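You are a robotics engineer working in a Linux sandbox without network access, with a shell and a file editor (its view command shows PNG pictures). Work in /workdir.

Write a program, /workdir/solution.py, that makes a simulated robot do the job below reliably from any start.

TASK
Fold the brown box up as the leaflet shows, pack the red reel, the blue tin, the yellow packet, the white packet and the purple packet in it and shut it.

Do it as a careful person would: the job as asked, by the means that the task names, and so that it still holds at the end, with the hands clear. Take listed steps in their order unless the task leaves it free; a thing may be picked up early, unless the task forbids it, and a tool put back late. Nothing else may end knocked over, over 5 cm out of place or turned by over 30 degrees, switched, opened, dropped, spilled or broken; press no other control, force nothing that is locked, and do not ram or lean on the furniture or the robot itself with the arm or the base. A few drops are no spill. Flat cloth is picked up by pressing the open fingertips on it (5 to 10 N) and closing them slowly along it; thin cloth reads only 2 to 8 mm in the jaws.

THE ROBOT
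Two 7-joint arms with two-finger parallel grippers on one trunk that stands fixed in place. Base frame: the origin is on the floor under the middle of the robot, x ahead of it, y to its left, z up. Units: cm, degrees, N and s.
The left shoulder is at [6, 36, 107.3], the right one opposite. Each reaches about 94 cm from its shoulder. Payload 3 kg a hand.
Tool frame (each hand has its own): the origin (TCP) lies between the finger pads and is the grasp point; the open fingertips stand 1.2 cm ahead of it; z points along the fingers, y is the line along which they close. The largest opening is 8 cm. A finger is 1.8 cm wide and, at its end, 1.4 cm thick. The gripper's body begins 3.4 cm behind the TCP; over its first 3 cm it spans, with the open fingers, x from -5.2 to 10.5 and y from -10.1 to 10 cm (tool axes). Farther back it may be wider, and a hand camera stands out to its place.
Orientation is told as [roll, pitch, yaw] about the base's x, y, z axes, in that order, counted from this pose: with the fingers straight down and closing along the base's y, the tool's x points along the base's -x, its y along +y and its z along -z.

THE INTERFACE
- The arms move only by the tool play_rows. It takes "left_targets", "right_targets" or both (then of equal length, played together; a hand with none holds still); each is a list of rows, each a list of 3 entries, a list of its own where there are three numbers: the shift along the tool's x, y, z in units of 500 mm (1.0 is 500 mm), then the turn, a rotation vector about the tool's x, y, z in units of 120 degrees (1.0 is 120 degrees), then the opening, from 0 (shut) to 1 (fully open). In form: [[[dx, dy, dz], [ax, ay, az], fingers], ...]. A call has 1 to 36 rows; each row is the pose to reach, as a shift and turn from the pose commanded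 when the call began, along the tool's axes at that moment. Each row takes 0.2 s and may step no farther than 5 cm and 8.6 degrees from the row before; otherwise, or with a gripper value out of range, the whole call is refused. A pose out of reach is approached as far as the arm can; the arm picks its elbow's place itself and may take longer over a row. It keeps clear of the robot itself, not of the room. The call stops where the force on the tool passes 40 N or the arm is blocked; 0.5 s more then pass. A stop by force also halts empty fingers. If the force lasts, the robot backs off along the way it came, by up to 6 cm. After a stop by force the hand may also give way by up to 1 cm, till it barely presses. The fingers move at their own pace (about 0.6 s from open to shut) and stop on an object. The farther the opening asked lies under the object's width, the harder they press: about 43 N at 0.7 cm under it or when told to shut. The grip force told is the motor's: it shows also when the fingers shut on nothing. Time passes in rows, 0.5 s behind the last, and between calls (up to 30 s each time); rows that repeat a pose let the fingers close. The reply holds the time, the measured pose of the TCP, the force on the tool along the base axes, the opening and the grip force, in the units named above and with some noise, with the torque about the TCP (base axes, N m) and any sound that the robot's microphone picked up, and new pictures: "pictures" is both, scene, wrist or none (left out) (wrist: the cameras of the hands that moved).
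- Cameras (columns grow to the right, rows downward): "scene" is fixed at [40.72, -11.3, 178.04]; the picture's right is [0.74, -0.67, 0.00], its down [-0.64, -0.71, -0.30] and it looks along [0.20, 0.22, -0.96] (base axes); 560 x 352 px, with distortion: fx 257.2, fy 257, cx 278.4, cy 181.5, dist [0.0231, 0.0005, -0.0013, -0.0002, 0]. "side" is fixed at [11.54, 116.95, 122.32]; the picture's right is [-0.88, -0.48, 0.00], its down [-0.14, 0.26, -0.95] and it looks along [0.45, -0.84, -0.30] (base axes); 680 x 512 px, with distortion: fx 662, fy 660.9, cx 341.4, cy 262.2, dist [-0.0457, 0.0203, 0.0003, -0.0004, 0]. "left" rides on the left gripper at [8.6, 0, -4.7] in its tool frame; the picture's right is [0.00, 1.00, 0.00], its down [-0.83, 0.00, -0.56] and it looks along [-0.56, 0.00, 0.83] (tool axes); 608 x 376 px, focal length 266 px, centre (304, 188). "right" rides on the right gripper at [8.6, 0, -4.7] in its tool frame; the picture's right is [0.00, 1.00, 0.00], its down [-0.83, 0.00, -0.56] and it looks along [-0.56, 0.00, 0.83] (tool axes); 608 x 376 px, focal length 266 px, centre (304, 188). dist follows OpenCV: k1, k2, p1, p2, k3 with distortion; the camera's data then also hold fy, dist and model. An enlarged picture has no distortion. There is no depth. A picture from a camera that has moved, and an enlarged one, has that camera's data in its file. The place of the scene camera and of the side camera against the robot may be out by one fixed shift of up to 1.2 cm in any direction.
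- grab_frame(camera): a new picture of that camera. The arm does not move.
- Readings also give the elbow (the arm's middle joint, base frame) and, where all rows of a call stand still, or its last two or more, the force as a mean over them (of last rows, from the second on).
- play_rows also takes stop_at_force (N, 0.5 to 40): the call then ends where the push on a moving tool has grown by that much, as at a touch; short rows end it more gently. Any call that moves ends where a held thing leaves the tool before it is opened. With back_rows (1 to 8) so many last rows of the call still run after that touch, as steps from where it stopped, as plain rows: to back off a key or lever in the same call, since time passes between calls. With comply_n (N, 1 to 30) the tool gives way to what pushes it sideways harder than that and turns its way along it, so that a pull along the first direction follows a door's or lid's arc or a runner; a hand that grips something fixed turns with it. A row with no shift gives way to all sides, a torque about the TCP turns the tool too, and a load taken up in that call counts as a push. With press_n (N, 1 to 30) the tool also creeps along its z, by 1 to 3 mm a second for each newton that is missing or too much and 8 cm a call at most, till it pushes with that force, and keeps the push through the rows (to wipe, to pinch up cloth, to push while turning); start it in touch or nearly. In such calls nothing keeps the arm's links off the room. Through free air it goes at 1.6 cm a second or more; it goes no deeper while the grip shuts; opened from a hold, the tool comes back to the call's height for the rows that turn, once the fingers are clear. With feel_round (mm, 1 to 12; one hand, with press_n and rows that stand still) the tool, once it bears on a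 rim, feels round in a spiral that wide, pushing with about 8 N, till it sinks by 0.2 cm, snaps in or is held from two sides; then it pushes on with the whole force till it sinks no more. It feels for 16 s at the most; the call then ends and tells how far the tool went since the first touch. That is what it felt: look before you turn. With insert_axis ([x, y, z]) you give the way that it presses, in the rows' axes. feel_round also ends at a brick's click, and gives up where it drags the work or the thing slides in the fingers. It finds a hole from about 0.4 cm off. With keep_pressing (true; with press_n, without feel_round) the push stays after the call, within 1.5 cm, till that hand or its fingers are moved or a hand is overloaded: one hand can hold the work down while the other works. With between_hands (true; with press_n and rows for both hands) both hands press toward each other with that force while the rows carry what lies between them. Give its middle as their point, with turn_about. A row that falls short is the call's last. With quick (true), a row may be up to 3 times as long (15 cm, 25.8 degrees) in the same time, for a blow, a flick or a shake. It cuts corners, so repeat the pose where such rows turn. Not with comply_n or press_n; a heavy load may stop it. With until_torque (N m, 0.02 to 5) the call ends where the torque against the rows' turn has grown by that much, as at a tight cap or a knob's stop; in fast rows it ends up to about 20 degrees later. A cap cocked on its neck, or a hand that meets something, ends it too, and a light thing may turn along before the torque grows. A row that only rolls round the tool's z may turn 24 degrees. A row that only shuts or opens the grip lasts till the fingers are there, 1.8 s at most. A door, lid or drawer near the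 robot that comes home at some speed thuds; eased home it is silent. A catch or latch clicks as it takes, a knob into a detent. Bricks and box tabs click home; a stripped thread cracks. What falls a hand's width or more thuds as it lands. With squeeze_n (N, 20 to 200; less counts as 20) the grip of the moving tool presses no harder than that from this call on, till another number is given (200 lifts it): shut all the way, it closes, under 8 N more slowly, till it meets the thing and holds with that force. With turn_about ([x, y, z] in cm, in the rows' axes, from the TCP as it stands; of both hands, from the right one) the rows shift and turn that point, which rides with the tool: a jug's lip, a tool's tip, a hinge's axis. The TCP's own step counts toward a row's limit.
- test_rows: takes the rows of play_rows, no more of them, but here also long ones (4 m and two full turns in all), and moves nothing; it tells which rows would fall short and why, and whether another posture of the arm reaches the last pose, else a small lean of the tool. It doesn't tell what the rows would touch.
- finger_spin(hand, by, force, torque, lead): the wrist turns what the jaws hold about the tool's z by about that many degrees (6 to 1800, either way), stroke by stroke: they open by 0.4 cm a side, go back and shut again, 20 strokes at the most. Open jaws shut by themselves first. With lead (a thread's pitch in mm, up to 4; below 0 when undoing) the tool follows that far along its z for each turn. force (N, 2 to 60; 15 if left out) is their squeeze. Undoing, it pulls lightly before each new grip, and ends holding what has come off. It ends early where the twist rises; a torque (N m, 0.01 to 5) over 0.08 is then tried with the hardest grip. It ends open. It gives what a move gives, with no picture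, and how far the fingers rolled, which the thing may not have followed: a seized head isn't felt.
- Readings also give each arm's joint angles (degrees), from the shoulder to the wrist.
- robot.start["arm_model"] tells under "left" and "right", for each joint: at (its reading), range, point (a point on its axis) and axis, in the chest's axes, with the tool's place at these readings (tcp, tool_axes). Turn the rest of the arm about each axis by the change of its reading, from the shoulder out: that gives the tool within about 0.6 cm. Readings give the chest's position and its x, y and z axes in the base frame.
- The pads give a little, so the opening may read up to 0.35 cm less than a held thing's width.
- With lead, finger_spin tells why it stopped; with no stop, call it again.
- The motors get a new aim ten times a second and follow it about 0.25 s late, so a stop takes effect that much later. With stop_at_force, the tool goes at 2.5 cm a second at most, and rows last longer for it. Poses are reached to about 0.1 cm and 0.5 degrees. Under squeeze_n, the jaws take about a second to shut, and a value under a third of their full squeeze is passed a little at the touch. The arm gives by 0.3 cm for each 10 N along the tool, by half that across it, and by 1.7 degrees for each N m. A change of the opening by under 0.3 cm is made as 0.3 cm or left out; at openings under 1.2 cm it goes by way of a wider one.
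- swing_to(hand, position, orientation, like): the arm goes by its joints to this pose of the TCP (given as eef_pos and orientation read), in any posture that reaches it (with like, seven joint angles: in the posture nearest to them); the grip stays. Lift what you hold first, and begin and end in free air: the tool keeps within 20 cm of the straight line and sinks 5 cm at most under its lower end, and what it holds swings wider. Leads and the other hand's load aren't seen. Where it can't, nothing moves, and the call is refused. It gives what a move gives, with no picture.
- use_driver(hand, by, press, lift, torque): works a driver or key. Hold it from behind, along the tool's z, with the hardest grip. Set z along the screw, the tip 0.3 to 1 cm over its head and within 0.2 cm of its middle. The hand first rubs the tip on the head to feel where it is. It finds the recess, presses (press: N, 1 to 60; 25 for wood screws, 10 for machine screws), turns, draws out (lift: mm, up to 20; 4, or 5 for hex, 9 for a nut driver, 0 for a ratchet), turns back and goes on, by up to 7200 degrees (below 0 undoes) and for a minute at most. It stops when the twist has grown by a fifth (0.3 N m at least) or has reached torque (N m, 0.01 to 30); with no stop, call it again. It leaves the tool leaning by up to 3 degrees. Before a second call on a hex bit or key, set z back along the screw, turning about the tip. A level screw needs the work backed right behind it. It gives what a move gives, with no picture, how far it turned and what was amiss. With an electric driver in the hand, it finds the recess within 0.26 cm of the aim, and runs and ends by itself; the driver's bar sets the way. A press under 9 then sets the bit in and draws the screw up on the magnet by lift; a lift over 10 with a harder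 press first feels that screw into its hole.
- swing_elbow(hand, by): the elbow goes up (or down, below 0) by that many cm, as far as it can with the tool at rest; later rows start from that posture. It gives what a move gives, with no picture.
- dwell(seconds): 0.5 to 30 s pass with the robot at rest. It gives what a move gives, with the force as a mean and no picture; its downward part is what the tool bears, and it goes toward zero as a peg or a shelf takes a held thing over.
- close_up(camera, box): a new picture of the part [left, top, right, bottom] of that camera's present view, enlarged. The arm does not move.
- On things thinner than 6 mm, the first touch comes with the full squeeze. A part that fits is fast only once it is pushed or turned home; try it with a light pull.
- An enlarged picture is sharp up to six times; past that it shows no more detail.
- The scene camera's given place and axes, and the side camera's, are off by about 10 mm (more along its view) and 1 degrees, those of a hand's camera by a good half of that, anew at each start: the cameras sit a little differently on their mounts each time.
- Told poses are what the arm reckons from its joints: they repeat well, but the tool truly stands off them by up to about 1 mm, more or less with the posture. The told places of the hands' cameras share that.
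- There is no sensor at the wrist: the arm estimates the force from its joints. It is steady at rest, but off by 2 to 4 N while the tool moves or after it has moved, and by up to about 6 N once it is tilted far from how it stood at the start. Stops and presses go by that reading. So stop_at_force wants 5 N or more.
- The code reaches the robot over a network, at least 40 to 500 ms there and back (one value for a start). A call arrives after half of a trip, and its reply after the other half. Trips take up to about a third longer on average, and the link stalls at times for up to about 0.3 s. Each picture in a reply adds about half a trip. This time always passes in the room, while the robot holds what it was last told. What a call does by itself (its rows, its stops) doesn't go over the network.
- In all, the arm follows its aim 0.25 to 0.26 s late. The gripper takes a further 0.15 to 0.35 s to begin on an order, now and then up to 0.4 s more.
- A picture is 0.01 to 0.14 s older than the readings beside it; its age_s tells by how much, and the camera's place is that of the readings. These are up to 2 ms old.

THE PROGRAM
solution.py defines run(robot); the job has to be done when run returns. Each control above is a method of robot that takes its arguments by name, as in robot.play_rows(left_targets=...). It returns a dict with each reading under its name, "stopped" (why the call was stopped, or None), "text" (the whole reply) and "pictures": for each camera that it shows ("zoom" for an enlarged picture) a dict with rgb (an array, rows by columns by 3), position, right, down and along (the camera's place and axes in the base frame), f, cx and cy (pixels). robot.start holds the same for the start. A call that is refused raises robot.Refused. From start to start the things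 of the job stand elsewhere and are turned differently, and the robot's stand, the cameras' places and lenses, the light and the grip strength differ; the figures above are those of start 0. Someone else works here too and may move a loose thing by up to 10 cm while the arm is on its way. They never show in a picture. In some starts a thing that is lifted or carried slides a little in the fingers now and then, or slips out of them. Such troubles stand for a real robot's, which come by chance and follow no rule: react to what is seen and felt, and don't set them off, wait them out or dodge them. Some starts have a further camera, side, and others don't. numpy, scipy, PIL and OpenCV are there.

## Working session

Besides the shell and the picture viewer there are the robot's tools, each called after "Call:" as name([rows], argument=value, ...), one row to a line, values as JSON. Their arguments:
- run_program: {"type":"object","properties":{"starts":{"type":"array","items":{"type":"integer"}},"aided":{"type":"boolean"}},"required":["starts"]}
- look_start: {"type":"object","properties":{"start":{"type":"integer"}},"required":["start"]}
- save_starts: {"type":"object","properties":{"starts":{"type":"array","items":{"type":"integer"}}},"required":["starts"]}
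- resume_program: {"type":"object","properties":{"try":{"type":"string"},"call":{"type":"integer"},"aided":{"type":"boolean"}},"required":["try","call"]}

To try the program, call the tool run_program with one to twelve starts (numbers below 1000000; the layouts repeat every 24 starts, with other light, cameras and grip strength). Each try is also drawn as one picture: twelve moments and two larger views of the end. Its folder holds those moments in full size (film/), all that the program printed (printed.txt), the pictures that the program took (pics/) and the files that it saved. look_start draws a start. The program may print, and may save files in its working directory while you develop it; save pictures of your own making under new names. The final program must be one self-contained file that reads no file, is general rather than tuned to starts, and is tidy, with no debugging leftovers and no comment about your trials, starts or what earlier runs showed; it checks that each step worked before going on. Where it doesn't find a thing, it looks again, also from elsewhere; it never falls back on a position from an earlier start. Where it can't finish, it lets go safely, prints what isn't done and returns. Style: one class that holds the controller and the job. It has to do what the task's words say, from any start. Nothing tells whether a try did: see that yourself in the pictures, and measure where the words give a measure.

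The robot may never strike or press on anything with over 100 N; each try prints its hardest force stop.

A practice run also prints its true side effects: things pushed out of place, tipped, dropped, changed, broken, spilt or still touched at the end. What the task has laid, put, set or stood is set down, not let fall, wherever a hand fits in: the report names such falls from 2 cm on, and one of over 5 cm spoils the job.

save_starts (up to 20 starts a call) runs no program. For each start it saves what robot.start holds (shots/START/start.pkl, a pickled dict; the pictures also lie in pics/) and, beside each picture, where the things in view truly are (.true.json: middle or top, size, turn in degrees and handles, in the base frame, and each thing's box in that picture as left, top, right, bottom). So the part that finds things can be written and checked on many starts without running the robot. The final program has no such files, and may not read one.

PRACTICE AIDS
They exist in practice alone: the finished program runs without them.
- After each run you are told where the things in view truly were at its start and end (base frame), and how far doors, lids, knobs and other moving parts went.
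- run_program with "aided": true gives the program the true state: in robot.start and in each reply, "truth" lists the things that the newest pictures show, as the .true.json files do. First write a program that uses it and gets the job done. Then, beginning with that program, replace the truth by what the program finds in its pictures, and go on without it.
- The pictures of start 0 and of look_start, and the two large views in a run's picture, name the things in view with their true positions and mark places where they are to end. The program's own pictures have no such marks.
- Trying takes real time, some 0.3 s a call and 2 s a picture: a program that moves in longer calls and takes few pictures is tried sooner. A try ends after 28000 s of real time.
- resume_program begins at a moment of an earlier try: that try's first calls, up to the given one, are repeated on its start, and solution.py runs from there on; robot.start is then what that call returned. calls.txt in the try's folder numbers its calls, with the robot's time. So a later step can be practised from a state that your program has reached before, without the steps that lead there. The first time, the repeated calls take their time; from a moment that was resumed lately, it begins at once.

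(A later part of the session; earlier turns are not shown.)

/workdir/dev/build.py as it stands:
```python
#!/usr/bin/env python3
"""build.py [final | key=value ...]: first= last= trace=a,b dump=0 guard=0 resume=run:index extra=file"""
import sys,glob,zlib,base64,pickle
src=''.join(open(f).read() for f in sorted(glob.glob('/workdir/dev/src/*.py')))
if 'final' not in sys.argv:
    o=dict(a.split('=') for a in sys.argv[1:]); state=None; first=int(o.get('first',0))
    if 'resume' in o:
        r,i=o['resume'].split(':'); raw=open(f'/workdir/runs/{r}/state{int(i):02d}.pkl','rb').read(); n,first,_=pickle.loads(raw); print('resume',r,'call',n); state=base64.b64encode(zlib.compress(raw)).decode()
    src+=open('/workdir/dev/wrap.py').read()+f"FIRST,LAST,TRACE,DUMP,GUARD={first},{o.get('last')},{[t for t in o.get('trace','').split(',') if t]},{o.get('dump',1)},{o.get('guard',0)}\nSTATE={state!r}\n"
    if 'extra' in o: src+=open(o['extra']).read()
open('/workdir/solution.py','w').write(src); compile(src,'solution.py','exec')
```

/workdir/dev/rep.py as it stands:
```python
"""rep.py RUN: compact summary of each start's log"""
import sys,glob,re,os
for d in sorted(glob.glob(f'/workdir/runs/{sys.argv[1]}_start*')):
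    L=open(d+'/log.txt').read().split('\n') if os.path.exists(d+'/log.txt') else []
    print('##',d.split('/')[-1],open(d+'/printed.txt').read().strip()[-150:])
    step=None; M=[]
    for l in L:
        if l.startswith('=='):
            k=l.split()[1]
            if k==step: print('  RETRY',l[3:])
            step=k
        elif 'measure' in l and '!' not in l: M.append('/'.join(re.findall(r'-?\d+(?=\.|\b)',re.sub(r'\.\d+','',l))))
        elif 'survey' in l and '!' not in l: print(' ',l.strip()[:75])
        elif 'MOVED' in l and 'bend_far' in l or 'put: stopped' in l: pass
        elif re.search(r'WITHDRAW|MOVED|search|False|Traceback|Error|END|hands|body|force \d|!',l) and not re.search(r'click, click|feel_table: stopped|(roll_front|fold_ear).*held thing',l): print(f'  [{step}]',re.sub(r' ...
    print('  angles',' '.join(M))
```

Call:
run_program(starts=[36,37,38,39,40,41], aided=true)

```text
start 36: the program ran to its end; ended at 1168 s after 473 calls; force stops 1, the hardest at 40 N; side effects: none; picture: runs/075_start36/film.png
truly, at the start (base frame, cm): brown box middle [64.2, 13.2, 74.1], turned -165.0 degrees; red reel middle [84.5, 26.2, 74.9], turned 49.0 degrees; brown box inside top [64.3, 13.0, 74.3], turned -165.0 degrees; blue tin middle [78.5, 42.3, 74.9], turned 65.0 degrees; yellow packet middle [63.8, 41.1, 74.9], turned 60.0 degrees; white packet middle [75.9, -33.2, 74.8], turned 137.0 degrees; purple packet middle [67.2, -46.8, 74.9], turned -180.0 degrees; brown box right lid wing middle [58.6, -11.6, 74.1], turned to 0.0 degrees (shut 90.0, open 0.0); brown box right back ear middle [54.7, -1.0, 74.1], turned to 0.0 degrees (shut 90.0, open 0.0); brown box lid flap middle [72.5, -18.2, 74.1], turned to 0.0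 degrees (shut 90.0, open 0.0); brown box lid middle [69.9, -8.2, 74.1], turned to 0.0 degrees (shut 90.0, open 0.0); brown box back wall middle [67.1, 2.2, 74.1], turned to -0.0 degrees (shut 90.0, open 0.0); brown box right side middle [51.8, 9.9, 74.1], turned to 0.0 degrees (shut 90.0, open 0.0); brown box left lid wing middle [81.3, -5.5, 74.1], turned to 0.0 degrees (shut 90.0, open 0.0)
truly, at the end (base frame, cm): brown box middle [58.2, 2.8, 74.1], turned 180.0 degrees; red reel middle [62.4, -1.5, 75.2], turned 8.0 degrees; brown box inside top [58.2, 2.6, 74.3], turned 180.0 degrees; blue tin middle [54.0, -1.1, 75.2], turned 24.0 degrees; yellow packet middle [53.3, 5.6, 75.2], turned 88.0 degrees; white packet middle [58.3, 4.7, 75.1], turned -90.0 degrees; purple packet middle [63.7, 5.9, 75.2], turned -90.0 degrees; brown box wall top middle [58.3, 11.1, 79.5], turned to 89.4 degrees (shut 90.0, open 0.0); brown box lid flap middle [58.3, 10.3, 77.8], turned to 89.0 degrees (shut 90.0, open 0.0); brown box front wall middle [58.3, 11.5, 76.8], turned to 89.5 degrees (shut 90.0, open 0.0); brown box inner wall middle [58.3, 10.8, 76.9], turned to 89.9 degrees (shut 90.0, open 0.0); brown box left front ear middle [65.5, 11.1, 76.8], turned to 89.6 degrees (shut 90.0, open 0.0); brown box right front ear middle [51.1, 11.2, 76.7], turned to 89.6 degrees (shut 90.0, open 0.0); brown box lid middle [58.2, 2.1, 79.8], turned to 90.4 degrees (shut 90.0, open 0.0); brown box left lid wing middle [67.7, 2.4, 77.7], turned to 96.5 degrees (shut 90.0, open 0.0); brown box left side middle [68.4, 2.7, 76.8], turned to 90.3 degrees (shut 90.0, open 0.0)
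truly, parts that move: brown box right lid wing turns from 90 (shut) to 0 (open) degrees: 0 at the start, 0 to 159.6 on the way, 94.1 at the end; brown box right back ear turns from 90 (shut) to 0 (open) degrees: 0 at the start, -25.1 to 161.5 on the way, 90.2 at the end; brown box lid flap turns from 90 (shut) to 0 (open) degrees: 0 at the start, 0 to 133.4 on the way, 89 at the end; brown box lid turns from 90 (shut) to 0 (open) degrees: 0 at the start, -2 to 91.7 on the way, 90.4 at the end; brown box back wall turns from 90 (shut) to 0 (open) degrees: -0 at the start, -0 to 90.6 on the way, 87.9 at the end; brown box right side turns from 90 (shut) to 0 (open) degrees: 0 at the start, 0 to 145.3 on the way, 91.1 at the end; brown box left lid wing turns from 90 (shut) to 0 (open) degrees: 0 at the start, 0 to 163.6 on the way, 96.5 at the end; brown box left side turns from 90 (shut) to 0 (open) degrees: 0 at the start, 0 to 145.4 on the way, 90.3 at the end
The box is folded, packed and shut.

start 37: the program ran to its end; ended at 1141 s after 485 calls; force stops 1, the hardest at 40 N; side effects: none; picture: runs/075_start37/film.png
truly, at the start (base frame, cm): brown box middle [67.5, -7.8, 74.1], turned 161.0 degrees; red reel middle [56.0, 31.1, 74.9], turned -145.0 degrees; brown box inside top [67.4, -8.0, 74.3], turned 161.0 degrees; blue tin middle [65.7, 26.3, 74.9], turned -126.0 degrees; yellow packet middle [82.6, 18.7, 74.9], turned -12.0 degrees; white packet middle [70.4, -48.4, 74.8], turned -119.0 degrees; purple packet middle [93.1, -41.9, 74.9], turned 47.0 degrees; brown box right lid wing middle [49.1, -25.3, 74.1], turned to 0.0 degrees (shut 90.0, open 0.0); brown box right back ear middle [51.7, -14.3, 74.1], turned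 to 0.0 degrees (shut 90.0, open 0.0); brown box lid middle [60.3, -28.7, 74.1], turned to 0.0 degrees (shut 90.0, open 0.0); brown box back wall middle [63.8, -18.5, 74.1], turned to -0.0 degrees (shut 90.0, open 0.0); brown box lid flap middle [57.0, -38.5, 74.1], turned to 0.0 degrees (shut 90.0, open 0.0); brown box right front ear middle [59.0, 7.0, 74.1], turned to -0.0 degrees (shut 90.0, open 0.0); brown box inner wall middle [73.0, 8.5, 74.1], turned to -0.0 degrees (shut 90.0, open 0.0); brown box right side middle [55.3, -3.7, 74.1], turned to 0.0 degrees (shut 90.0, open 0.0); brown box wall top middle [72.1, 5.8, 74.1], turned to -0.0 degrees (shut 90.0, open 0.0)
truly, at the end (base frame, cm): brown box middle [57.7, 2.8, 74.1], turned -180.0 degrees; red reel middle [62.0, -1.5, 75.2], turned 175.0 degrees; brown box inside top [57.7, 2.6, 74.3], turned -180.0 degrees; blue tin middle [53.5, -1.6, 75.2], turned -166.0 degrees; yellow packet middle [52.5, 5.4, 75.2], turned -89.0 degrees; white packet middle [57.6, 4.6, 75.1], turned 91.0 degrees; purple packet middle [62.9, 5.7, 75.2], turned 91.0 degrees; brown box wall top middle [57.7, 11.1, 79.5], turned to 89.7 degrees (shut 90.0, open 0.0); brown box lid flap middle [57.7, 10.3, 78.0], turned to 89.4 degrees (shut 90.0, open 0.0); brown box front wall middle [57.6, 11.5, 76.8], turned to 89.5 degrees (shut 90.0, open 0.0); brown box inner wall middle [57.7, 10.7, 76.8], turned to 89.6 degrees (shut 90.0, open 0.0); brown box left front ear middle [64.9, 11.2, 76.8], turned to 89.6 degrees (shut 90.0, open 0.0); brown box right front ear middle [50.5, 11.1, 76.7], turned to 89.6 degrees (shut 90.0, open 0.0); brown box lid middle [57.7, 2.0, 79.8], turned to 89.8 degrees (shut 90.0, open 0.0); brown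 box left lid wing middle [67.2, 2.6, 77.8], turned to 95.8 degrees (shut 90.0, open 0.0); brown box left side middle [67.9, 2.9, 76.8], turned to 90.2 degrees (shut 90.0, open 0.0)
truly, parts that move: brown box right lid wing turns from 90 (shut) to 0 (open) degrees: 0 at the start, 0 to 160.6 on the way, 94.5 at the end; brown box right back ear turns from 90 (shut) to 0 (open) degrees: 0 at the start, -23.5 to 160.4 on the way, 89.5 at the end; brown box lid turns from 90 (shut) to 0 (open) degrees: 0 at the start, -1.8 to 91.7 on the way, 89.8 at the end; brown box back wall turns from 90 (shut) to 0 (open) degrees: -0 at the start, -0 to 90.6 on the way, 87.7 at the end; brown box lid flap turns from 90 (shut) to 0 (open) degrees: 0 at the start, 0 to 134 on the way, 89.4 at the end; brown box right front ear turns from 90 (shut) to 0 (open) degrees: -0 at the start, -23.5 to 146.3 on the way, 89.6 at the end; brown box inner wall turns from 90 (shut) to 0 (open) degrees: -0 at the start, -0 to 109.8 on the way, 89.6 at the end; brown box right side turns from 90 (shut) to 0 (open) degrees: 0 at the start, 0 to 144.8 on the way, 91.4 at the end
The box is folded, packed and shut.

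start 38: the program ran to its end; ended at 1132 s after 463 calls; force stops 0; side effects: none; picture: runs/075_start38/film.png
truly, at the start (base frame, cm): brown box middle [69.7, -9.3, 74.1], turned 173.0 degrees; red reel middle [65.3, 31.1, 74.9], turned 42.0 degrees; brown box inside top [69.7, -9.5, 74.3], turned 173.0 degrees; blue tin middle [82.3, 15.8, 74.9], turned -44.0 degrees; yellow packet middle [60.5, 15.8, 74.9], turned -123.0 degrees; white packet middle [86.6, -49.7, 74.8], turned 76.0 degrees; purple packet middle [66.8, -52.9, 74.9], turned -62.0 degrees; brown box right front ear middle [58.4, 3.4, 74.1], turned to -0.0 degrees (shut 90.0, open 0.0); brown box right lid wing middle [55.3, -30.2, 74.1], turned to 0.0 degrees (shut 90.0, open 0.0); brown box right back ear middle [55.6, -18.9, 74.1], turned to 0.0 degrees (shut 90.0, open 0.0); brown box lid middle [67.0, -31.3, 74.1], turned to 0.0 degrees (shut 90.0, open 0.0); brown box inner wall middle [71.8, 7.8, 74.1], turned to -0.0 degrees (shut 90.0, open 0.0); brown box wall top middle [71.4, 4.9, 74.1], turned to -0.0 degrees (shut 90.0, open 0.0); brown box right side middle [57.0, -7.8, 74.1], turned to 0.0 degrees (shut 90.0, open 0.0); brown box back wall middle [68.3, -20.6, 74.1], turned to -0.0 degrees (shut 90.0, open 0.0); brown box front wall middle [71.1, 1.9, 74.1], turned to -0.0 degrees (shut 90.0, open 0.0)
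truly, at the end (base frame, cm): brown box middle [63.5, 2.8, 74.1], turned 179.0 degrees; red reel middle [67.6, -1.5, 75.2], turned 0.0 degrees; brown box inside top [63.5, 2.7, 74.3], turned 179.0 degrees; blue tin middle [59.3, -1.3, 75.2], turned -85.0 degrees; yellow packet middle [58.4, 5.7, 75.2], turned -91.0 degrees; white packet middle [63.8, 4.7, 75.1], turned -90.0 degrees; purple packet middle [69.0, 5.7, 75.2], turned -89.0 degrees; brown box wall top middle [63.7, 11.2, 79.5], turned to 89.2 degrees (shut 90.0, open 0.0); brown box lid flap middle [63.6, 10.4, 78.3], turned to 90.1 degrees (shut 90.0, open 0.0); brown box front wall middle [63.7, 11.5, 76.8], turned to 89.5 degrees (shut 90.0, open 0.0); brown box inner wall middle [63.6, 10.8, 76.9], turned to 90.0 degrees (shut 90.0, open 0.0); brown box left front ear middle [70.9, 11.0, 76.8], turned to 89.6 degrees (shut 90.0, open 0.0); brown box right front ear middle [56.5, 11.3, 76.7], turned to 89.6 degrees (shut 90.0, open 0.0); brown box lid middle [63.5, 2.1, 80.0], turned to 88.8 degrees (shut 90.0, open 0.0); brown box left lid wing middle [73.0, 2.4, 78.0], turned to 95.8 degrees (shut 90.0, open 0.0); brown box left side middle [73.6, 2.6, 76.8], turned to 90.2 degrees (shut 90.0, open 0.0)
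truly, parts that move: brown box right front ear turns from 90 (shut) to 0 (open) degrees: -0 at the start, -24.6 to 146.9 on the way, 89.6 at the end; brown box right lid wing turns from 90 (shut) to 0 (open) degrees: 0 at the start, 0 to 158.1 on the way, 93.1 at the end; brown box right back ear turns from 90 (shut) to 0 (open) degrees: 0 at the start, -24.6 to 164.5 on the way, 90.5 at the end; brown box lid turns from 90 (shut) to 0 (open) degrees: 0 at the start, -1.8 to 91.7 on the way, 88.8 at the end; brown box inner wall turns from 90 (shut) to 0 (open) degrees: -0 at the start, -0 to 109.4 on the way, 90 at the end; brown box wall top turns from 90 (shut) to 0 (open) degrees: -0 at the start, -0 to 98.3 on the way, 89.2 at the end; brown box right side turns from 90 (shut) to 0 (open) degrees: 0 at the start, 0 to 145.1 on the way, 91.3 at the end; brown box back wall turns from 90 (shut) to 0 (open) degrees: -0 at the start, -0 to 90.7 on the way, 87.9 at the end
The box is folded, packed and shut.

start 39: the program ran to its end; ended at 1060 s after 451 calls; force stops 1, the hardest at 67 N; side effects: none; picture: runs/075_start39/film.png
truly, at the start (base frame, cm): brown box middle [65.9, -1.0, 74.1], turned 148.0 degrees; red reel middle [68.4, 27.3, 74.9], turned -121.0 degrees; brown box inside top [65.8, -1.1, 74.3], turned 148.0 degrees; blue tin middle [79.3, 25.2, 74.9], turned -71.0 degrees; yellow packet middle [78.8, 35.7, 74.9], turned 6.0 degrees; white packet middle [62.6, -49.9, 74.8], turned -152.0 degrees; purple packet middle [60.8, -41.3, 74.9], turned 161.0 degrees; brown box right front ear middle [61.1, 15.4, 74.1], turned to -0.0 degrees (shut 90.0, open 0.0); brown box left lid wing middle [63.9, -26.3, 74.1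], turned to 0.0 degrees (shut 90.0, open 0.0); brown box lid flap middle [48.6, -28.5, 74.1], turned to 0.0 degrees (shut 90.0, open 0.0); brown box lid middle [54.1, -19.7, 74.1], turned to 0.0 degrees (shut 90.0, open 0.0); brown box right side middle [55.1, 5.8, 74.1], turned to 0.0 degrees (shut 90.0, open 0.0); brown box left back ear middle [70.7, -17.3, 74.1], turned to 0.0 degrees (shut 90.0, open 0.0); brown box inner wall middle [75.1, 13.6, 74.1], turned to -0.0 degrees (shut 90.0, open 0.0); brown box wall top middle [73.5, 11.1, 74.1], turned to -0.0 degrees (shut 90.0, open 0.0); brown box back wall middle [59.9, -10.6, 74.1], turned to -0.0 degrees (shut 90.0, open 0.0)
truly, at the end (base frame, cm): brown box middle [58.6, 2.5, 74.1], turned 179.0 degrees; red reel middle [63.0, -1.8, 75.2], turned -157.0 degrees; brown box inside top [58.6, 2.4, 74.3], turned 179.0 degrees; blue tin middle [54.5, -1.7, 75.2], turned -113.0 degrees; yellow packet middle [53.6, 5.2, 75.2], turned -91.0 degrees; white packet middle [58.7, 4.3, 75.1], turned -91.0 degrees; purple packet middle [64.0, 5.3, 75.2], turned -91.0 degrees; brown box wall top middle [58.8, 10.9, 79.5], turned to 89.5 degrees (shut 90.0, open 0.0); brown box lid flap middle [58.8, 10.1, 77.6], turned to 88.6 degrees (shut 90.0, open 0.0); brown box front wall middle [58.8, 11.2, 76.8], turned to 89.5 degrees (shut 90.0, open 0.0); brown box inner wall middle [58.8, 10.5, 76.9], turned to 89.7 degrees (shut 90.0, open 0.0); brown box left front ear middle [66.0, 10.7, 76.8], turned to 89.6 degrees (shut 90.0, open 0.0); brown box right front ear middle [51.6, 11.0, 76.8], turned to 89.6 degrees (shut 90.0, open 0.0); brown box lid middle [58.6, 1.8, 79.6], turned to 91.0 degrees (shut 90.0, open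 0.0); brown box left lid wing middle [68.1, 2.0, 77.6], turned to 95.6 degrees (shut 90.0, open 0.0); brown box left side middle [68.7, 2.3, 76.8], turned to 90.3 degrees (shut 90.0, open 0.0)
truly, parts that move: brown box right front ear turns from 90 (shut) to 0 (open) degrees: -0 at the start, -24.5 to 144 on the way, 89.6 at the end; brown box left lid wing turns from 90 (shut) to 0 (open) degrees: 0 at the start, 0 to 162.2 on the way, 95.6 at the end; brown box lid flap turns from 90 (shut) to 0 (open) degrees: 0 at the start, 0 to 134.5 on the way, 88.6 at the end; brown box lid turns from 90 (shut) to 0 (open) degrees: 0 at the start, -1.7 to 91.7 on the way, 91 at the end; brown box right side turns from 90 (shut) to 0 (open) degrees: 0 at the start, 0 to 145.1 on the way, 89.9 at the end; brown box left back ear turns from 90 (shut) to 0 (open) degrees: 0 at the start, -25.9 to 161 on the way, 94.8 at the end; brown box inner wall turns from 90 (shut) to 0 (open) degrees: -0 at the start, -0 to 109.4 on the way, 89.7 at the end; brown box wall top turns from 90 (shut) to 0 (open) degrees: -0 at the start, -0 to 97.6 on the way, 89.5 at the end
The box is folded, packed and shut.

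start 40: the program ran to its end; ended at 1167 s after 512 calls; force stops 4, the hardest at 97 N; side effects: none; picture: runs/075_start40/film.png
truly, at the start (base frame, cm): brown box middle [61.7, -1.4, 74.1], turned -164.0 degrees; red reel middle [83.6, 20.0, 74.9], turned 142.0 degrees; brown box inside top [61.7, -1.6, 74.3], turned -164.0 degrees; blue tin middle [71.3, 31.4, 74.9], turned 9.0 degrees; yellow packet middle [60.2, 27.9, 74.9], turned -92.0 degrees; white packet middle [65.0, -42.6, 74.8], turned 35.0 degrees; purple packet middle [50.3, -33.6, 74.9], turned -146.0 degrees; brown box right back ear middle [52.4, -15.7, 74.1], turned to 0.0 degrees (shut 90.0, open 0.0); brown box right lid wing middle [56.4, -26.2, 74.1], turned to 0.0 degrees (shut 90.0, open 0.0); brown box right side middle [49.3, -4.9, 74.1], turned to 0.0 degrees (shut 90.0, open 0.0); brown box back wall middle [64.7, -12.3, 74.1], turned to -0.0 degrees (shut 90.0, open 0.0); brown box lid middle [67.6, -22.7, 74.1], turned to 0.0 degrees (shut 90.0, open 0.0); brown box inner wall middle [57.0, 15.2, 74.1], turned to -0.0 degrees (shut 90.0, open 0.0); brown box wall top middle [57.8, 12.4, 74.1], turned to -0.0 degrees (shut 90.0, open 0.0); brown box front wall middle [58.6, 9.5, 74.1], turned to -0.0 degrees (shut 90.0, open 0.0); brown box left front ear middle [71.0, 12.9, 74.1], turned to -0.0 degrees (shut 90.0, open 0.0)
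truly, at the end (base frame, cm): brown box middle [58.2, 2.4, 74.1], turned 179.0 degrees; red reel middle [62.4, -1.7, 75.2], turned 101.0 degrees; brown box inside top [58.2, 2.3, 74.3], turned 179.0 degrees; blue tin middle [53.9, -1.5, 75.2], turned -32.0 degrees; yellow packet middle [53.1, 5.2, 75.2], turned -87.0 degrees; white packet middle [58.4, 4.3, 75.1], turned 90.0 degrees; purple packet middle [63.6, 5.3, 75.2], turned -90.0 degrees; brown box wall top middle [58.3, 10.8, 79.5], turned to 89.5 degrees (shut 90.0, open 0.0); brown box lid flap middle [58.3, 10.0, 77.8], turned to 88.9 degrees (shut 90.0, open 0.0); brown box front wall middle [58.3, 11.1, 76.8], turned to 89.5 degrees (shut 90.0, open 0.0); brown box inner wall middle [58.3, 10.4, 76.9], turned to 89.8 degrees (shut 90.0, open 0.0); brown box left front ear middle [65.5, 10.7, 76.8], turned to 89.6 degrees (shut 90.0, open 0.0); brown box right front ear middle [51.2, 10.9, 76.8], turned to 89.6 degrees (shut 90.0, open 0.0); brown box lid middle [58.2, 1.7, 79.7], turned to 90.6 degrees (shut 90.0, open 0.0); brown box left lid wing middle [67.7, 2.0, 77.7], turned to 96.3 degrees (shut 90.0, open 0.0); brown box left side middle [68.4, 2.3, 76.8], turned to 90.3 degrees (shut 90.0, open 0.0)
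truly, parts that move: brown box right back ear turns from 90 (shut) to 0 (open) degrees: 0 at the start, -24.6 to 162.8 on the way, 90.7 at the end; brown box right lid wing turns from 90 (shut) to 0 (open) degrees: 0 at the start, 0 to 159 on the way, 93.7 at the end; brown box right side turns from 90 (shut) to 0 (open) degrees: 0 at the start, 0 to 145.1 on the way, 90.6 at the end; brown box back wall turns from 90 (shut) to 0 (open) degrees: -0 at the start, -0 to 90.7 on the way, 87.6 at the end; brown box lid turns from 90 (shut) to 0 (open) degrees: 0 at the start, -2 to 91.7 on the way, 90.6 at the end; brown box inner wall turns from 90 (shut) to 0 (open) degrees: -0 at the start, -0 to 109.6 on the way, 89.8 at the end; brown box wall top turns from 90 (shut) to 0 (open) degrees: -0 at the start, -0.1 to 98.5 on the way, 89.5 at the end; brown box front wall turns from 90 (shut) to 0 (open) degrees: -0 at the start, -0.6 to 90.6 on the way, 89.5 at the end
The box is folded, packed and shut.

start 41: the program ran to its end; ended at 1058 s after 429 calls; force stops 0; side effects: none; picture: runs/075_start41/film.png
truly, at the start (base frame, cm): brown box middle [61.7, -2.9, 74.1], turned -163.0 degrees; red reel middle [67.1, 24.8, 74.9], turned -155.0 degrees; brown box inside top [61.7, -3.1, 74.3], turned -163.0 degrees; blue tin middle [72.0, 38.7, 74.9], turned 89.0 degrees; yellow packet middle [77.6, 23.8, 74.9], turned -87.0 degrees; white packet middle [52.0, -45.5, 74.8], turned -110.0 degrees; purple packet middle [61.2, -59.7, 74.9], turned 172.0 degrees; brown box inner wall middle [56.7, 13.6, 74.1], turned to -0.0 degrees (shut 90.0, open 0.0); brown box wall top middle [57.5, 10.8, 74.1], turned to -0.0 degrees (shut 90.0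, open 0.0); brown box front wall middle [58.4, 7.9, 74.1], turned to -0.0 degrees (shut 90.0, open 0.0); brown box right front ear middle [46.2, 4.1, 74.1], turned to -0.0 degrees (shut 90.0, open 0.0); brown box right lid wing middle [56.9, -27.8, 74.1], turned to 0.0 degrees (shut 90.0, open 0.0); brown box right side middle [49.4, -6.6, 74.1], turned to 0.0 degrees (shut 90.0, open 0.0); brown box lid middle [68.1, -24.1, 74.1], turned to 0.0 degrees (shut 90.0, open 0.0); brown box right back ear middle [52.7, -17.4, 74.1], turned to 0.0 degrees (shut 90.0, open 0.0); brown box lid flap middle [71.1, -34.0, 74.1], turned to 0.0 degrees (shut 90.0, open 0.0)
truly, at the end (base frame, cm): brown box middle [57.7, 2.6, 74.1], turned -180.0 degrees; red reel middle [61.9, -1.6, 75.2], turned 165.0 degrees; brown box inside top [57.7, 2.4, 74.3], turned -180.0 degrees; blue tin middle [53.5, -1.4, 75.2], turned 49.0 degrees; yellow packet middle [52.5, 5.4, 75.2], turned -88.0 degrees; white packet middle [57.6, 4.4, 75.1], turned 90.0 degrees; purple packet middle [63.1, 5.9, 75.2], turned -90.0 degrees; brown box wall top middle [57.7, 11.0, 79.5], turned to 88.8 degrees (shut 90.0, open 0.0); brown box lid flap middle [57.7, 10.1, 77.9], turned to 89.2 degrees (shut 90.0, open 0.0); brown box front wall middle [57.7, 11.3, 76.8], turned to 89.5 degrees (shut 90.0, open 0.0); brown box inner wall middle [57.7, 10.6, 76.9], turned to 90.4 degrees (shut 90.0, open 0.0); brown box left front ear middle [64.9, 11.0, 76.8], turned to 89.6 degrees (shut 90.0, open 0.0); brown box right front ear middle [50.5, 10.9, 76.8], turned to 89.6 degrees (shut 90.0, open 0.0); brown box lid middle [57.8, 1.9, 79.8], turned to 90.1 degrees (shut 90.0, open 0.0); brown box left lid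 wing middle [67.2, 2.3, 77.8], turned to 95.9 degrees (shut 90.0, open 0.0); brown box left side middle [67.9, 2.6, 76.8], turned to 90.2 degrees (shut 90.0, open 0.0)
truly, parts that move: brown box inner wall turns from 90 (shut) to 0 (open) degrees: -0 at the start, -0 to 115.7 on the way, 90.4 at the end; brown box wall top turns from 90 (shut) to 0 (open) degrees: -0 at the start, -0 to 90.1 on the way, 88.8 at the end; brown box front wall turns from 90 (shut) to 0 (open) degrees: -0 at the start, -0 to 90.5 on the way, 89.5 at the end; brown box right front ear turns from 90 (shut) to 0 (open) degrees: -0 at the start, -24.3 to 143.8 on the way, 89.6 at the end; brown box right lid wing turns from 90 (shut) to 0 (open) degrees: 0 at the start, 0 to 159.8 on the way, 94.2 at the end; brown box right side turns from 90 (shut) to 0 (open) degrees: 0 at the start, 0 to 145 on the way, 90.8 at the end; brown box lid turns from 90 (shut) to 0 (open) degrees: 0 at the start, -1.8 to 91.8 on the way, 90.1 at the end; brown box right back ear turns from 90 (shut) to 0 (open) degrees: 0 at the start, -24.2 to 162.2 on the way, 90.3 at the end
The box is folded, packed and shut.
```

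```bash
cd /workdir && python3 dev/build.py final && cp solution.py dev/good075.py && python3 dev/rep.py 075
```

```text
## 075_start36 The box is folded, packed and shut.
  #23 t38 survey [ 64.28  13.13 194.74] table 74.03 edge 46.22 n[1688] [64.3,
  [2] #68 ! fold_side/crease: stopped in row 17 (left hand): passed its limit at 40 N
  [2] #71 WITHDRAW a hand was stopped ['f', 'fold', 'fold_side', 'crease', 'go', 'move']
  RETRY 2 fold the far side (call 75, t 176)
  [9] #234 force 37 in fold_wing/crease/bend_far
  [9] #235 force 37 in fold_wing/crease/bend_far
  [9] #236 force 36 in fold_wing/crease/bend_far
  [9] #237 force 36 in fold_wing/crease/bend_far/wait
  [9] #238 force 35 in fold_wing/crease/bend_far
  [13] #316 MOVED yellow packet [63.8, 41.1, 74.9] -> [69.5, 44.0, 74.9] in pack/pick
  [13] #319 WITHDRAW the yellow packet isn't in the fingers ['pack', 'pick', 'check_grip']
  [13] search yellow packet
  [19] END call 473 t 1167
  angles 40/35 84/84 84 84/85 88/84 88 92 96/89 96/96 92/94 76/77 36 92/91
## 075_start37 The box is folded, packed and shut.
  #23 t34 survey [ 67.54  -7.79 161.22] table 74.07 edge 46.23 n[1839] [67.5,
  [2] #104 ! fold_side/crease: stopped in row 18 (left hand): passed its limit at 40 N
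  [2] #107 WITHDRAW a hand was stopped ['f', 'fold', 'fold_side', 'crease', 'go', 'move']
  [2] #109 MOVED brown box [50.3, 2.0, 75.0] -> [48.7, 2.0, 74.6] in withdraw/withdraw/lift
  RETRY 2 fold the far side (call 111, t 237)
  [8] #247 force 35 in roll_front/latch_front
  [19] END call 485 t 1140
  angles 44/40 84/84 84 84/84 80/85 92 92 92/89 92/95 92/94 76/77 36 92/91
## 075_start38 The box is folded, packed and shut.
  #23 t34 survey [ 69.84  -9.2  173.04] table 74.05 edge 51.23 n[1775] [69.7,
  [8] #226 force 34 in roll_front/latch_front
  [19] END call 463 t 1131
  angles 84/84 84 80/83 84/85 92 96 92/89 92/96 88/93 72/79 36 92/91
## 075_start39 The box is folded, packed and shut.
  #23 t35 survey [ 65.97  -0.94 147.74] table 74.00 edge 46.17 n[1834] [65.9,
  [8] #180 ! roll_front/latch_front: stopped in row 7 (left hand): passed its limit at 67 N
  [8] #203 force 37 in roll_front/latch_front
  [9] #221 force 34 in fold_wing/crease/bend_far
  [14] #318 WITHDRAW the thing slipped out of the fingers ['pack', 'put', 'go', 'move']
  [14] search purple packet
  [19] END call 451 t 1060
  angles 84/84 80 84/83 84/84 96 96 92/89 92/95 112/93 76/78 36 92/91
## 075_start40 The box is folded, packed and shut.
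  #23 t34 survey [ 61.68  -1.35 195.66] table 74.03 edge 46.08 n[1814] [61.7,
  [2] #88 ! fold_side/crease: stopped in row 17 (left hand): passed its limit at 40 N
  [2] #91 WITHDRAW a hand was stopped ['f', 'fold', 'fold_side', 'crease', 'go', 'move']
  RETRY 2 fold the far side (call 95, t 208)
  [3] #124 ! fold_side/crease: stopped in row 4 (right hand): passed its limit at 40 N
  [3] #127 WITHDRAW a hand was stopped ['f', 'fold', 'fold_side', 'crease', 'go', 'move']
  [3] #129 ! withdraw/withdraw/lift: left hand out of reach: row 4 (row 4: the arm would meet the other arm; short by 0.7 cm and 0.0 degrees)
  RETRY 3 fold the near side (call 131, t 286)
  [7] #210 ! fold_ear: stopped in row 5 (left hand): passed its limit at 40 N
  [7] #213 WITHDRAW a hand was stopped ['attempt', 'f', 'fold', 'fold_ear', 'go', 'move']
  RETRY 7 fold the near back ear (call 217, t 460)
  [8] #257 ! roll_front/latch_front: stopped in row 7 (left hand): passed its limit at 97 N
  [8] #274 force 36 in roll_front/latch_front
  [9] #300 force 35 in fold_wing/crease/bend_far
  [9] #301 force 34 in fold_wing/crease/bend_far
  [19] END call 512 t 1167
  angles 36/32 84/84 72 84 80/83 84/84 92 0 92 92/89 92/96 112/93 76/78 36 92/91
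## 075_start41 The box is folded, packed and shut.
  #23 t35 survey [ 61.73  -2.84 196.82] table 74.04 edge 46.13 n[1874] [61.8,
  [19] END call 429 t 1057
  angles 84/84 80 84/82 80/79 92 92 92/89 96/96 92/94 72/78 36 92/91
```

```bash
cd /workdir && for s in 36 37 40; do echo == $s; grep -n -B3 -A1 "passed its limit" runs/075_start$s/trace.txt | sed -E 's/^[0-9]+[-:]//' | cut -c1-230; done; echo == 39; grep -B4 -A3 "passed its limit" runs/075_start39/trace.txt | cut -c1-200; grep -n "" dev/good075.py | sed -n '/def latch_front/,/raise RuntimeError/p'
```

```text
== 36
#65 t157 crease/travel/spread_elbow/swing:368 R(-17.1,5.0,10.9) F1,1,1 w3.1 e30 
#66 t159 crease/travel:329 L(2.6,1.1,1.0) F-0,-0,0 w7.8 e25 R(-17.0,5.0,2.8) F1,0,3 w3.1 e30 
#67 t162 crease:999 L(2.6,1.0,0.4) F5,-6,26 w7.8 e26 
#68 t166 crease:1000 R(-12.4,5.1,4.2) F-1,2,2 w3.1 e32 B49.9,2.0,74.5,180,5 lBaEa=-2 lSi=49 ! stopped in row 17 (left hand): passed its limit at 40 N 
#72 t169 withdraw/grip:1292 L(2.6,1.1,0.6) F0,-0,-1 w7.8 e26 B49.6,2.0,74.5,180,6 lSi=42
== 37
#101 t220 crease/travel:322 L(2.5,1.0,10.8) F-1,-0,1 w7.8 e23 R(-17.0,4.9,10.9) F-1,-1,-1 w3.1 e55 
#102 t222 crease/travel:329 L(2.5,1.0,1.1) F-0,1,2 w7.8 e25 R(-17.0,4.8,2.9) F2,-3,1 w3.1 e56 
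#103 t224 crease:999 L(2.5,1.0,0.3) F4,-3,22 w7.8 e25 B50.7,2.0,74.1,179,0 
#104 t228 crease:1000 R(-11.6,4.9,4.5) F-2,0,-3 w3.1 e57 B50.6,2.0,74.9,179,9 lSi=64 ! stopped in row 18 (left hand): passed its limit at 40 N 
#108 t231 withdraw/grip:1292 L(2.6,1.1,0.8) F1,2,2 w7.8 e25 B50.3,2.0,75.0,179,11 lSi=55
== 40
#85 t191 crease/travel:322 L(2.5,0.9,10.8) F-0,-1,1 w7.8 e24 R(-16.9,4.9,10.8) F-0,2,-2 w3.1 e54 
#86 t193 crease/travel:329 L(2.5,1.0,1.1) F-0,-1,2 w7.8 e26 R(-17.0,5.0,2.8) F0,-1,-2 w3.1 e55 
#87 t196 crease:999 L(2.5,1.0,0.4) F4,-6,25 w7.8 e26 
#88 t199 crease:1000 R(-12.2,5.0,4.1) F-1,-0,-2 w3.1 e57 B49.7,2.0,74.9,180,11 lSi=46 ! stopped in row 17 (left hand): passed its limit at 40 N 
#92 t202 withdraw/grip:1292 L(2.7,1.1,0.7) F1,0,2 w7.8 e26 B49.5,1.9,74.9,180,12 lSi=42
--
#121 t265 crease/travel:329 L(17.9,0.0,3.1) F-2,0,2 w3.1 e30 R(-4.5,1.0,1.1) F-2,-2,-2 w8.0 e48 
#122 t268 crease:999 R(-4.5,0.9,0.4) F5,4,21 w8.0 e47 
#123 t276 crease:1000 L(8.0,0.1,3.2) F2,0,4 w3.1 e30 B50.2,2.0,74.1,179,0 rBaEa=-3 rSi=130
#124 t277 crease:1000 L(7.2,0.2,2.8) F-2,1,8 w3.1 e30 B50.5,2.0,74.1,179,0 rBaEa=-5 rFrEa=-5 rSi=137 ! stopped in row 4 (right hand): passed its limit at 40 N 
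#128 t281 withdraw/grip:1292 L(7.2,0.1,3.0) F-0,-0,4 w6.1 e30 B50.9,1.9,74.1,180,0 rBaEa=-3 rFrEa=-1 rSi=131
--
== 7 fold the near back ear
#208 t449 travel:322 L(-0.0,-7.0,10.7) F0,-1,-0 w7.8 e25 R(15.1,11.9,10.8) F2,-1,0 w1.7 e12 
#209 t451 travel:329 L(0.1,-7.0,0.8) F1,-2,1 w7.8 e28 R(15.1,11.9,7.9) F-0,-1,-0 w1.7 e11 
#210 t452 fold_ear:1046 L(0.1,-7.0,0.4) F2,-1,0 w7.8 e28 B50.7,1.9,74.2,-180,0  ! stopped in row 5 (left hand): passed its limit at 40 N 
#214 t454 withdraw/grip:1292 L(0.0,-7.0,0.4) F2,-1,0 w7.8 e28 
--
#254 t543 roll_front:1102 L(3.1,-7.7,3.1) F1,-3,4 w2.2 e9 B51.1,1.9,74.2,-179,0 InWa=53
#255 t544 latch_front:1115 L(3.1,-7.7,2.8) F2,0,1 w2.2 e9 B51.0,2.0,74.2,-179,0 InWa=57 ! stopped in row 3 (left hand): the held thing left the tool
#256 t547 latch_front:1115 L(3.0,-7.7,2.2) F1,-2,15 w2.2 e9 B51.1,2.0,74.2,-179,0 InWa=59
#257 t549 latch_front:1116 L(3.0,-7.5,0.9) F1,2,3 w3.4 e9 B51.1,2.1,74.2,-180,0 InWa=58 WaTo=96 ! stopped in row 7 (left hand): passed its limit at 97 N 
#261 t552 latch_front:1117 L(3.0,-7.6,0.9) F4,-3,26 w2.9 e9 B51.1,2.1,74.1,-180,0 InWa=61
== 39
#176 t386 roll_front:1102 L(3.2,-7.8,3.4) F0,1,4 w2.3 e8 B50.7,1.7,74.2,179,0 InWa=53 WaTo=96 ! stopped in row 3 (left hand): the held thing left the tool
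#177 t387 roll_front:1102 L(3.1,-7.8,3.1) F0,-0,9 w2.3 e8 B50.7,1.7,74.1,179,0 InWa=55
#178 t389 latch_front:1115 L(3.1,-7.8,2.1) F-0,-0,2 w2.2 e7 B50.7,1.7,74.2,180,0 InWa=63 ! stopped in row 6 (left hand): the held thing left the tool
#179 t391 latch_front:1115 L(3.1,-7.7,2.0) F1,-1,12 w2.3 e7 B50.7,1.7,74.1,179,0 
#180 t393 latch_front:1116 L(3.0,-7.6,1.0) F1,1,1 w2.7 e7 B50.7,1.8,74.2,179,0  ! stopped in row 7 (left hand): passed its limit at 67 N 
#184 t396 latch_front:1117 L(3.0,-7.5,0.9) F5,-7,29 w2.8 e7 B50.7,1.8,74.1,179,0 
#185 t399 latch_front/wait:1118 L(3.0,-7.5,0.9) F5,-6,28 w2.8 e7 R(-10.3,6.1,1.4) F-3,2,0 w0.3 e39 FrWa=90 InWa=61
#186 t402 latch_front:1119 L(3.2,-7.5,1.6) F-0,2,-3 w2.7 e8 B50.6,1.7,74.6,180,2 lSi=91
1107:    def latch_front(self):
1108:        """Squares the rim with the palm, then pinches and presses till the tabs click home."""
1109:        def astride(y, height, opening, hold=3, **options):
1110:            with suppress(RuntimeError):
1111:                self.go("left", self.pose((3.2, y, height), aim(X), opening), step=0.2, hold=hold,
1112:                        **options)
1113:
1114:        self.heard = ""
1115:        astride(-7.8, 1.5, 2.1)
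1116:        astride(-7.7, 0.2, 2.8)
1117:        astride(-7.5, -0.1, 2.8)
1118:        self.wait(3)
1119:        astride(-7.5, 1.6, 2.8)
1120:        for _ in range(7):
1121:            astride(-8.33, 1.4, 0, 8, squeeze_n=20)
1122:            astride(-8.33, 0.3, 0)
1123:            self.grip("left", 3)
1124:            astride(-8.3, 1.6, 3)
1125:            astride(-8.25, -0.1, 3)
1126:            astride(-8.3, 1.6, 3)
1127:            if "click" in self.heard:
1128:                return
1129:        raise RuntimeError("the tabs don't click into their slots")
```

```bash
cd /workdir && grep -h "passed its limit" -r runs/0[5-7]*/trace.txt -H | sed -E 's#runs/##; s#/trace.txt:# #; s/ t[0-9]+ / /; s/ e-?[0-9]+//g; s/ B[0-9.,-]+//; s/stopped in row/row/; s/passed its limit at//' | cut -c1-170; echo; grep -c "latch_front" runs/07[135]*/trace.txt
```

```text
067_start25 #223 latch_front:1100 L(3.0,-7.1,3.6) F1,2,2 w5.1 FrWa=73 InWa=119 rFrEa=90 WaTo=0 ! row 8 (left hand):  45 N 
067_start25 #330 latch_front:1101 L(3.0,-7.6,1.6) F1,-2,-0 w3.3 rFrEa=88 rSi=83 WaTo=-5 ! row 10 (left hand):  43 N 
067_start25 #379 latch_front:1100 L(3.0,-8.0,3.4) F-0,-3,3 w3.7 FrWa=71 InWa=92 rFrEa=85 ! row 6 (left hand):  43 N 
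067_start26 #126 fold_ear:1032 R(-0.0,7.0,0.3) F2,3,0 w8.0  ! row 4 (right hand):  40 N 
067_start26 #209 latch_front:1100 L(3.0,-7.5,3.8) F-0,-1,2 w2.4 InWa=112 rSi=85 WaTo=29 ! row 6 (left hand):  42 N 
067_start26 #232 latch_front:1100 L(3.2,-7.9,4.1) F-0,-0,1 w3.8 FrWa=75 InWa=67 rFrEa=86 WaTo=12 ! row 3 (left hand):  46 N 
067_start27 #279 latch_front:1100 L(3.1,-7.9,3.3) F0,-3,1 w3.4 FrWa=72 InWa=90 rFrEa=85 ! row 7 (left hand):  46 N 
067_start29 #264 latch_front:1100 L(3.2,-7.9,3.7) F0,-2,2 w2.1 InWa=100 rSi=86 WaTo=50 ! row 5 (left hand):  42 N 
067_start30 #180 latch_front:1100 L(3.0,-7.5,3.7) F0,-2,3 w2.4 InWa=114 rSi=85 WaTo=29 ! row 7 (left hand):  43 N 
067_start30 #204 latch_front:1100 L(3.1,-7.9,4.1) F2,-1,2 w3.9 FrWa=74 rFrEa=86 WaTo=12 ! row 3 (left hand):  48 N 
067_start30 #237 latch_front:1100 L(3.1,-8.0,4.2) F2,-2,2 w3.8 FrWa=76 rFrEa=86 ! row 2 (left hand):  42 N 
067_start30 #261 latch_front:1100 L(3.1,-7.9,4.1) F1,-1,3 w3.8 rFrEa=85 ! row 3 (left hand):  45 N 
067_start34 #194 latch_front:1100 L(2.9,-7.6,3.7) F-2,-1,3 w2.3 InWa=114 rSi=85 WaTo=30 ! row 6 (left hand):  45 N 
067_start34 #218 latch_front:1100 L(3.1,-7.9,4.1) F-0,-2,0 w4.0 FrWa=75 InWa=74 rFrEa=86 ! row 3 (left hand):  44 N 
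067_start34 #305 latch_front:1100 L(3.1,-7.9,4.1) F-0,-2,4 w4.0 FrWa=74 rFrEa=85 ! row 3 (left hand):  44 N 
067_start34 #329 latch_front:1100 L(3.2,-7.9,4.0) F1,-2,2 w4.0 FrWa=72 InWa=73 ! row 4 (left hand):  46 N 
071_start25 #484 shut:1168 R(-0.3,7.4,7.0) F1,1,-1 w6.0 lBaEa=105 Li=13 rBaEa=105 ! row 5 (right hand):  40 N 
071_start25 #506 shut:1168 R(-0.5,7.4,7.1) F1,1,1 w6.0 lBaEa=106 Li=12 rBaEa=106 ! row 5 (right hand):  40 N 
071_start27 #455 shut:1168 R(-0.2,7.4,6.9) F-1,-0,1 w6.0 lBaEa=105 Li=12 rBaEa=104 ! row 5 (right hand):  42 N 
071_start27 #477 shut:1168 R(-0.4,7.5,6.9) F-1,3,1 w6.0 lBaEa=109 Li=12 rBaEa=109 ! row 5 (right hand):  43 N 
071_start29 #152 fold_ear:1040 R(13.5,12.7,4.3) F-2,1,-1 w1.6 rBaEa=-6 rSi=83 ! row 5 (left hand):  102 N 
071_start29 #176 fold_ear:1040 R(13.6,12.6,3.7) F-0,1,-2 w1.5 rSi=85 ! row 5 (left hand):  40 N 
071_start32 #114 crease:994 L(7.4,0.0,2.8) F0,-0,6 w3.1 rFrEa=-4 rSi=137 ! row 4 (right hand):  40 N 
071_start32 #575 shut:1168 R(-0.3,7.3,7.1) F0,0,-2 w6.1 lBaEa=104 Li=11 rBaEa=104 ! row 5 (right hand):  40 N 
071_start32 #597 shut:1168 R(-0.2,7.4,7.0) F-1,1,-1 w6.1 lBaEa=106 Li=12 rBaEa=106 ! row 5 (right hand):  40 N 
073_start26 #99 crease:1000 L(7.4,0.0,2.8) F0,1,5 w3.1 rFrEa=-5 rSi=137 ! row 4 (right hand):  40 N 
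073_start26 #475 shut:1174 R(-0.1,8.6,9.3) F0,3,2 w6.0 BaWa=62 lBaEa=94 Li=60 rBaEa=94 ! row 9 (right hand):  41 N 
073_start26 #495 shut:1175 R(-0.4,8.4,9.3) F0,1,4 w6.0  ! row 2 (right hand):  50 N 
073_start26 #514 shut:1174 R(-0.3,8.6,9.3) F0,2,5 w6.0 BaWa=62 lBaEa=98 Li=60 ! row 9 (right hand):  42 N 
073_start31 #50 lay_out/drag:817 L(13.4,5.6,0.3) F-0,2,1 w0.0 R(-14.5,4.1,0.3) F1,3,0 w0.9  ! row 13 (right hand):  40 N 
073_start31 #129 crease:1007 L(2.6,1.1,0.4) F1,1,0 w7.8 R(-12.7,5.0,4.8) F1,-1,-0 w3.0  ! row 2 (left hand):  40 N 
073_start31 #251 latch_front:1116 L(3.2,-7.6,1.0) F1,3,2 w3.5 InWa=57 ! row 6 (left hand):  42 N 
073_start33 #119 crease:1007 L(12.5,-0.0,4.0) F1,0,2 w3.1 R(-5.0,1.0,0.5) F0,1,3 w7.9  ! row 2 (right hand):  40 N 
073_start34 #98 crease:1000 L(7.4,0.1,2.7) F-1,-1,3 w3.1 rFrEa=-5 rSi=137 ! row 4 (right hand):  42 N 
073_start34 #151 fold_ear:1048 L(9.6,-9.9,3.5) F-3,1,-1 w4.5 rFrEa=30 rSi=90 ! row 12 (right hand):  40 N 
075_start36 #68 crease:1000 R(-12.4,5.1,4.2) F-1,2,2 w3.1 lBaEa=-2 lSi=49 ! row 17 (left hand):  40 N 
075_start37 #104 crease:1000 R(-11.6,4.9,4.5) F-2,0,-3 w3.1 lSi=64 ! row 18 (left hand):  40 N 
075_start39 #180 latch_front:1116 L(3.0,-7.6,1.0) F1,1,1 w2.7  ! row 7 (left hand):  67 N 
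075_start40 #88 crease:1000 R(-12.2,5.0,4.1) F-1,-0,-2 w3.1 lSi=46 ! row 17 (left hand):  40 N 
075_start40 #124 crease:1000 L(7.2,0.2,2.8) F-2,1,8 w3.1 rBaEa=-5 rFrEa=-5 rSi=137 ! row 4 (right hand):  40 N 
075_start40 #210 fold_ear:1046 L(0.1,-7.0,0.4) F2,-1,0 w7.8  ! row 5 (left hand):  40 N 
075_start40 #257 latch_front:1116 L(3.0,-7.5,0.9) F1,2,3 w3.4 InWa=58 WaTo=96 ! row 7 (left hand):  97 N 

runs/071_start25/trace.txt:23
runs/071_start27/trace.txt:23
runs/071_start29/trace.txt:0
runs/071_start32/trace.txt:23
runs/073_start26/trace.txt:23
runs/073_start28/trace.txt:23
runs/073_start30/trace.txt:35
runs/073_start31/trace.txt:17
runs/073_start33/trace.txt:17
runs/073_start34/trace.txt:31
runs/075_start36/trace.txt:29
runs/075_start37/trace.txt:24
runs/075_start38/trace.txt:29
runs/075_start39/trace.txt:30
runs/075_start40/trace.txt:24
runs/075_start41/trace.txt:11
```

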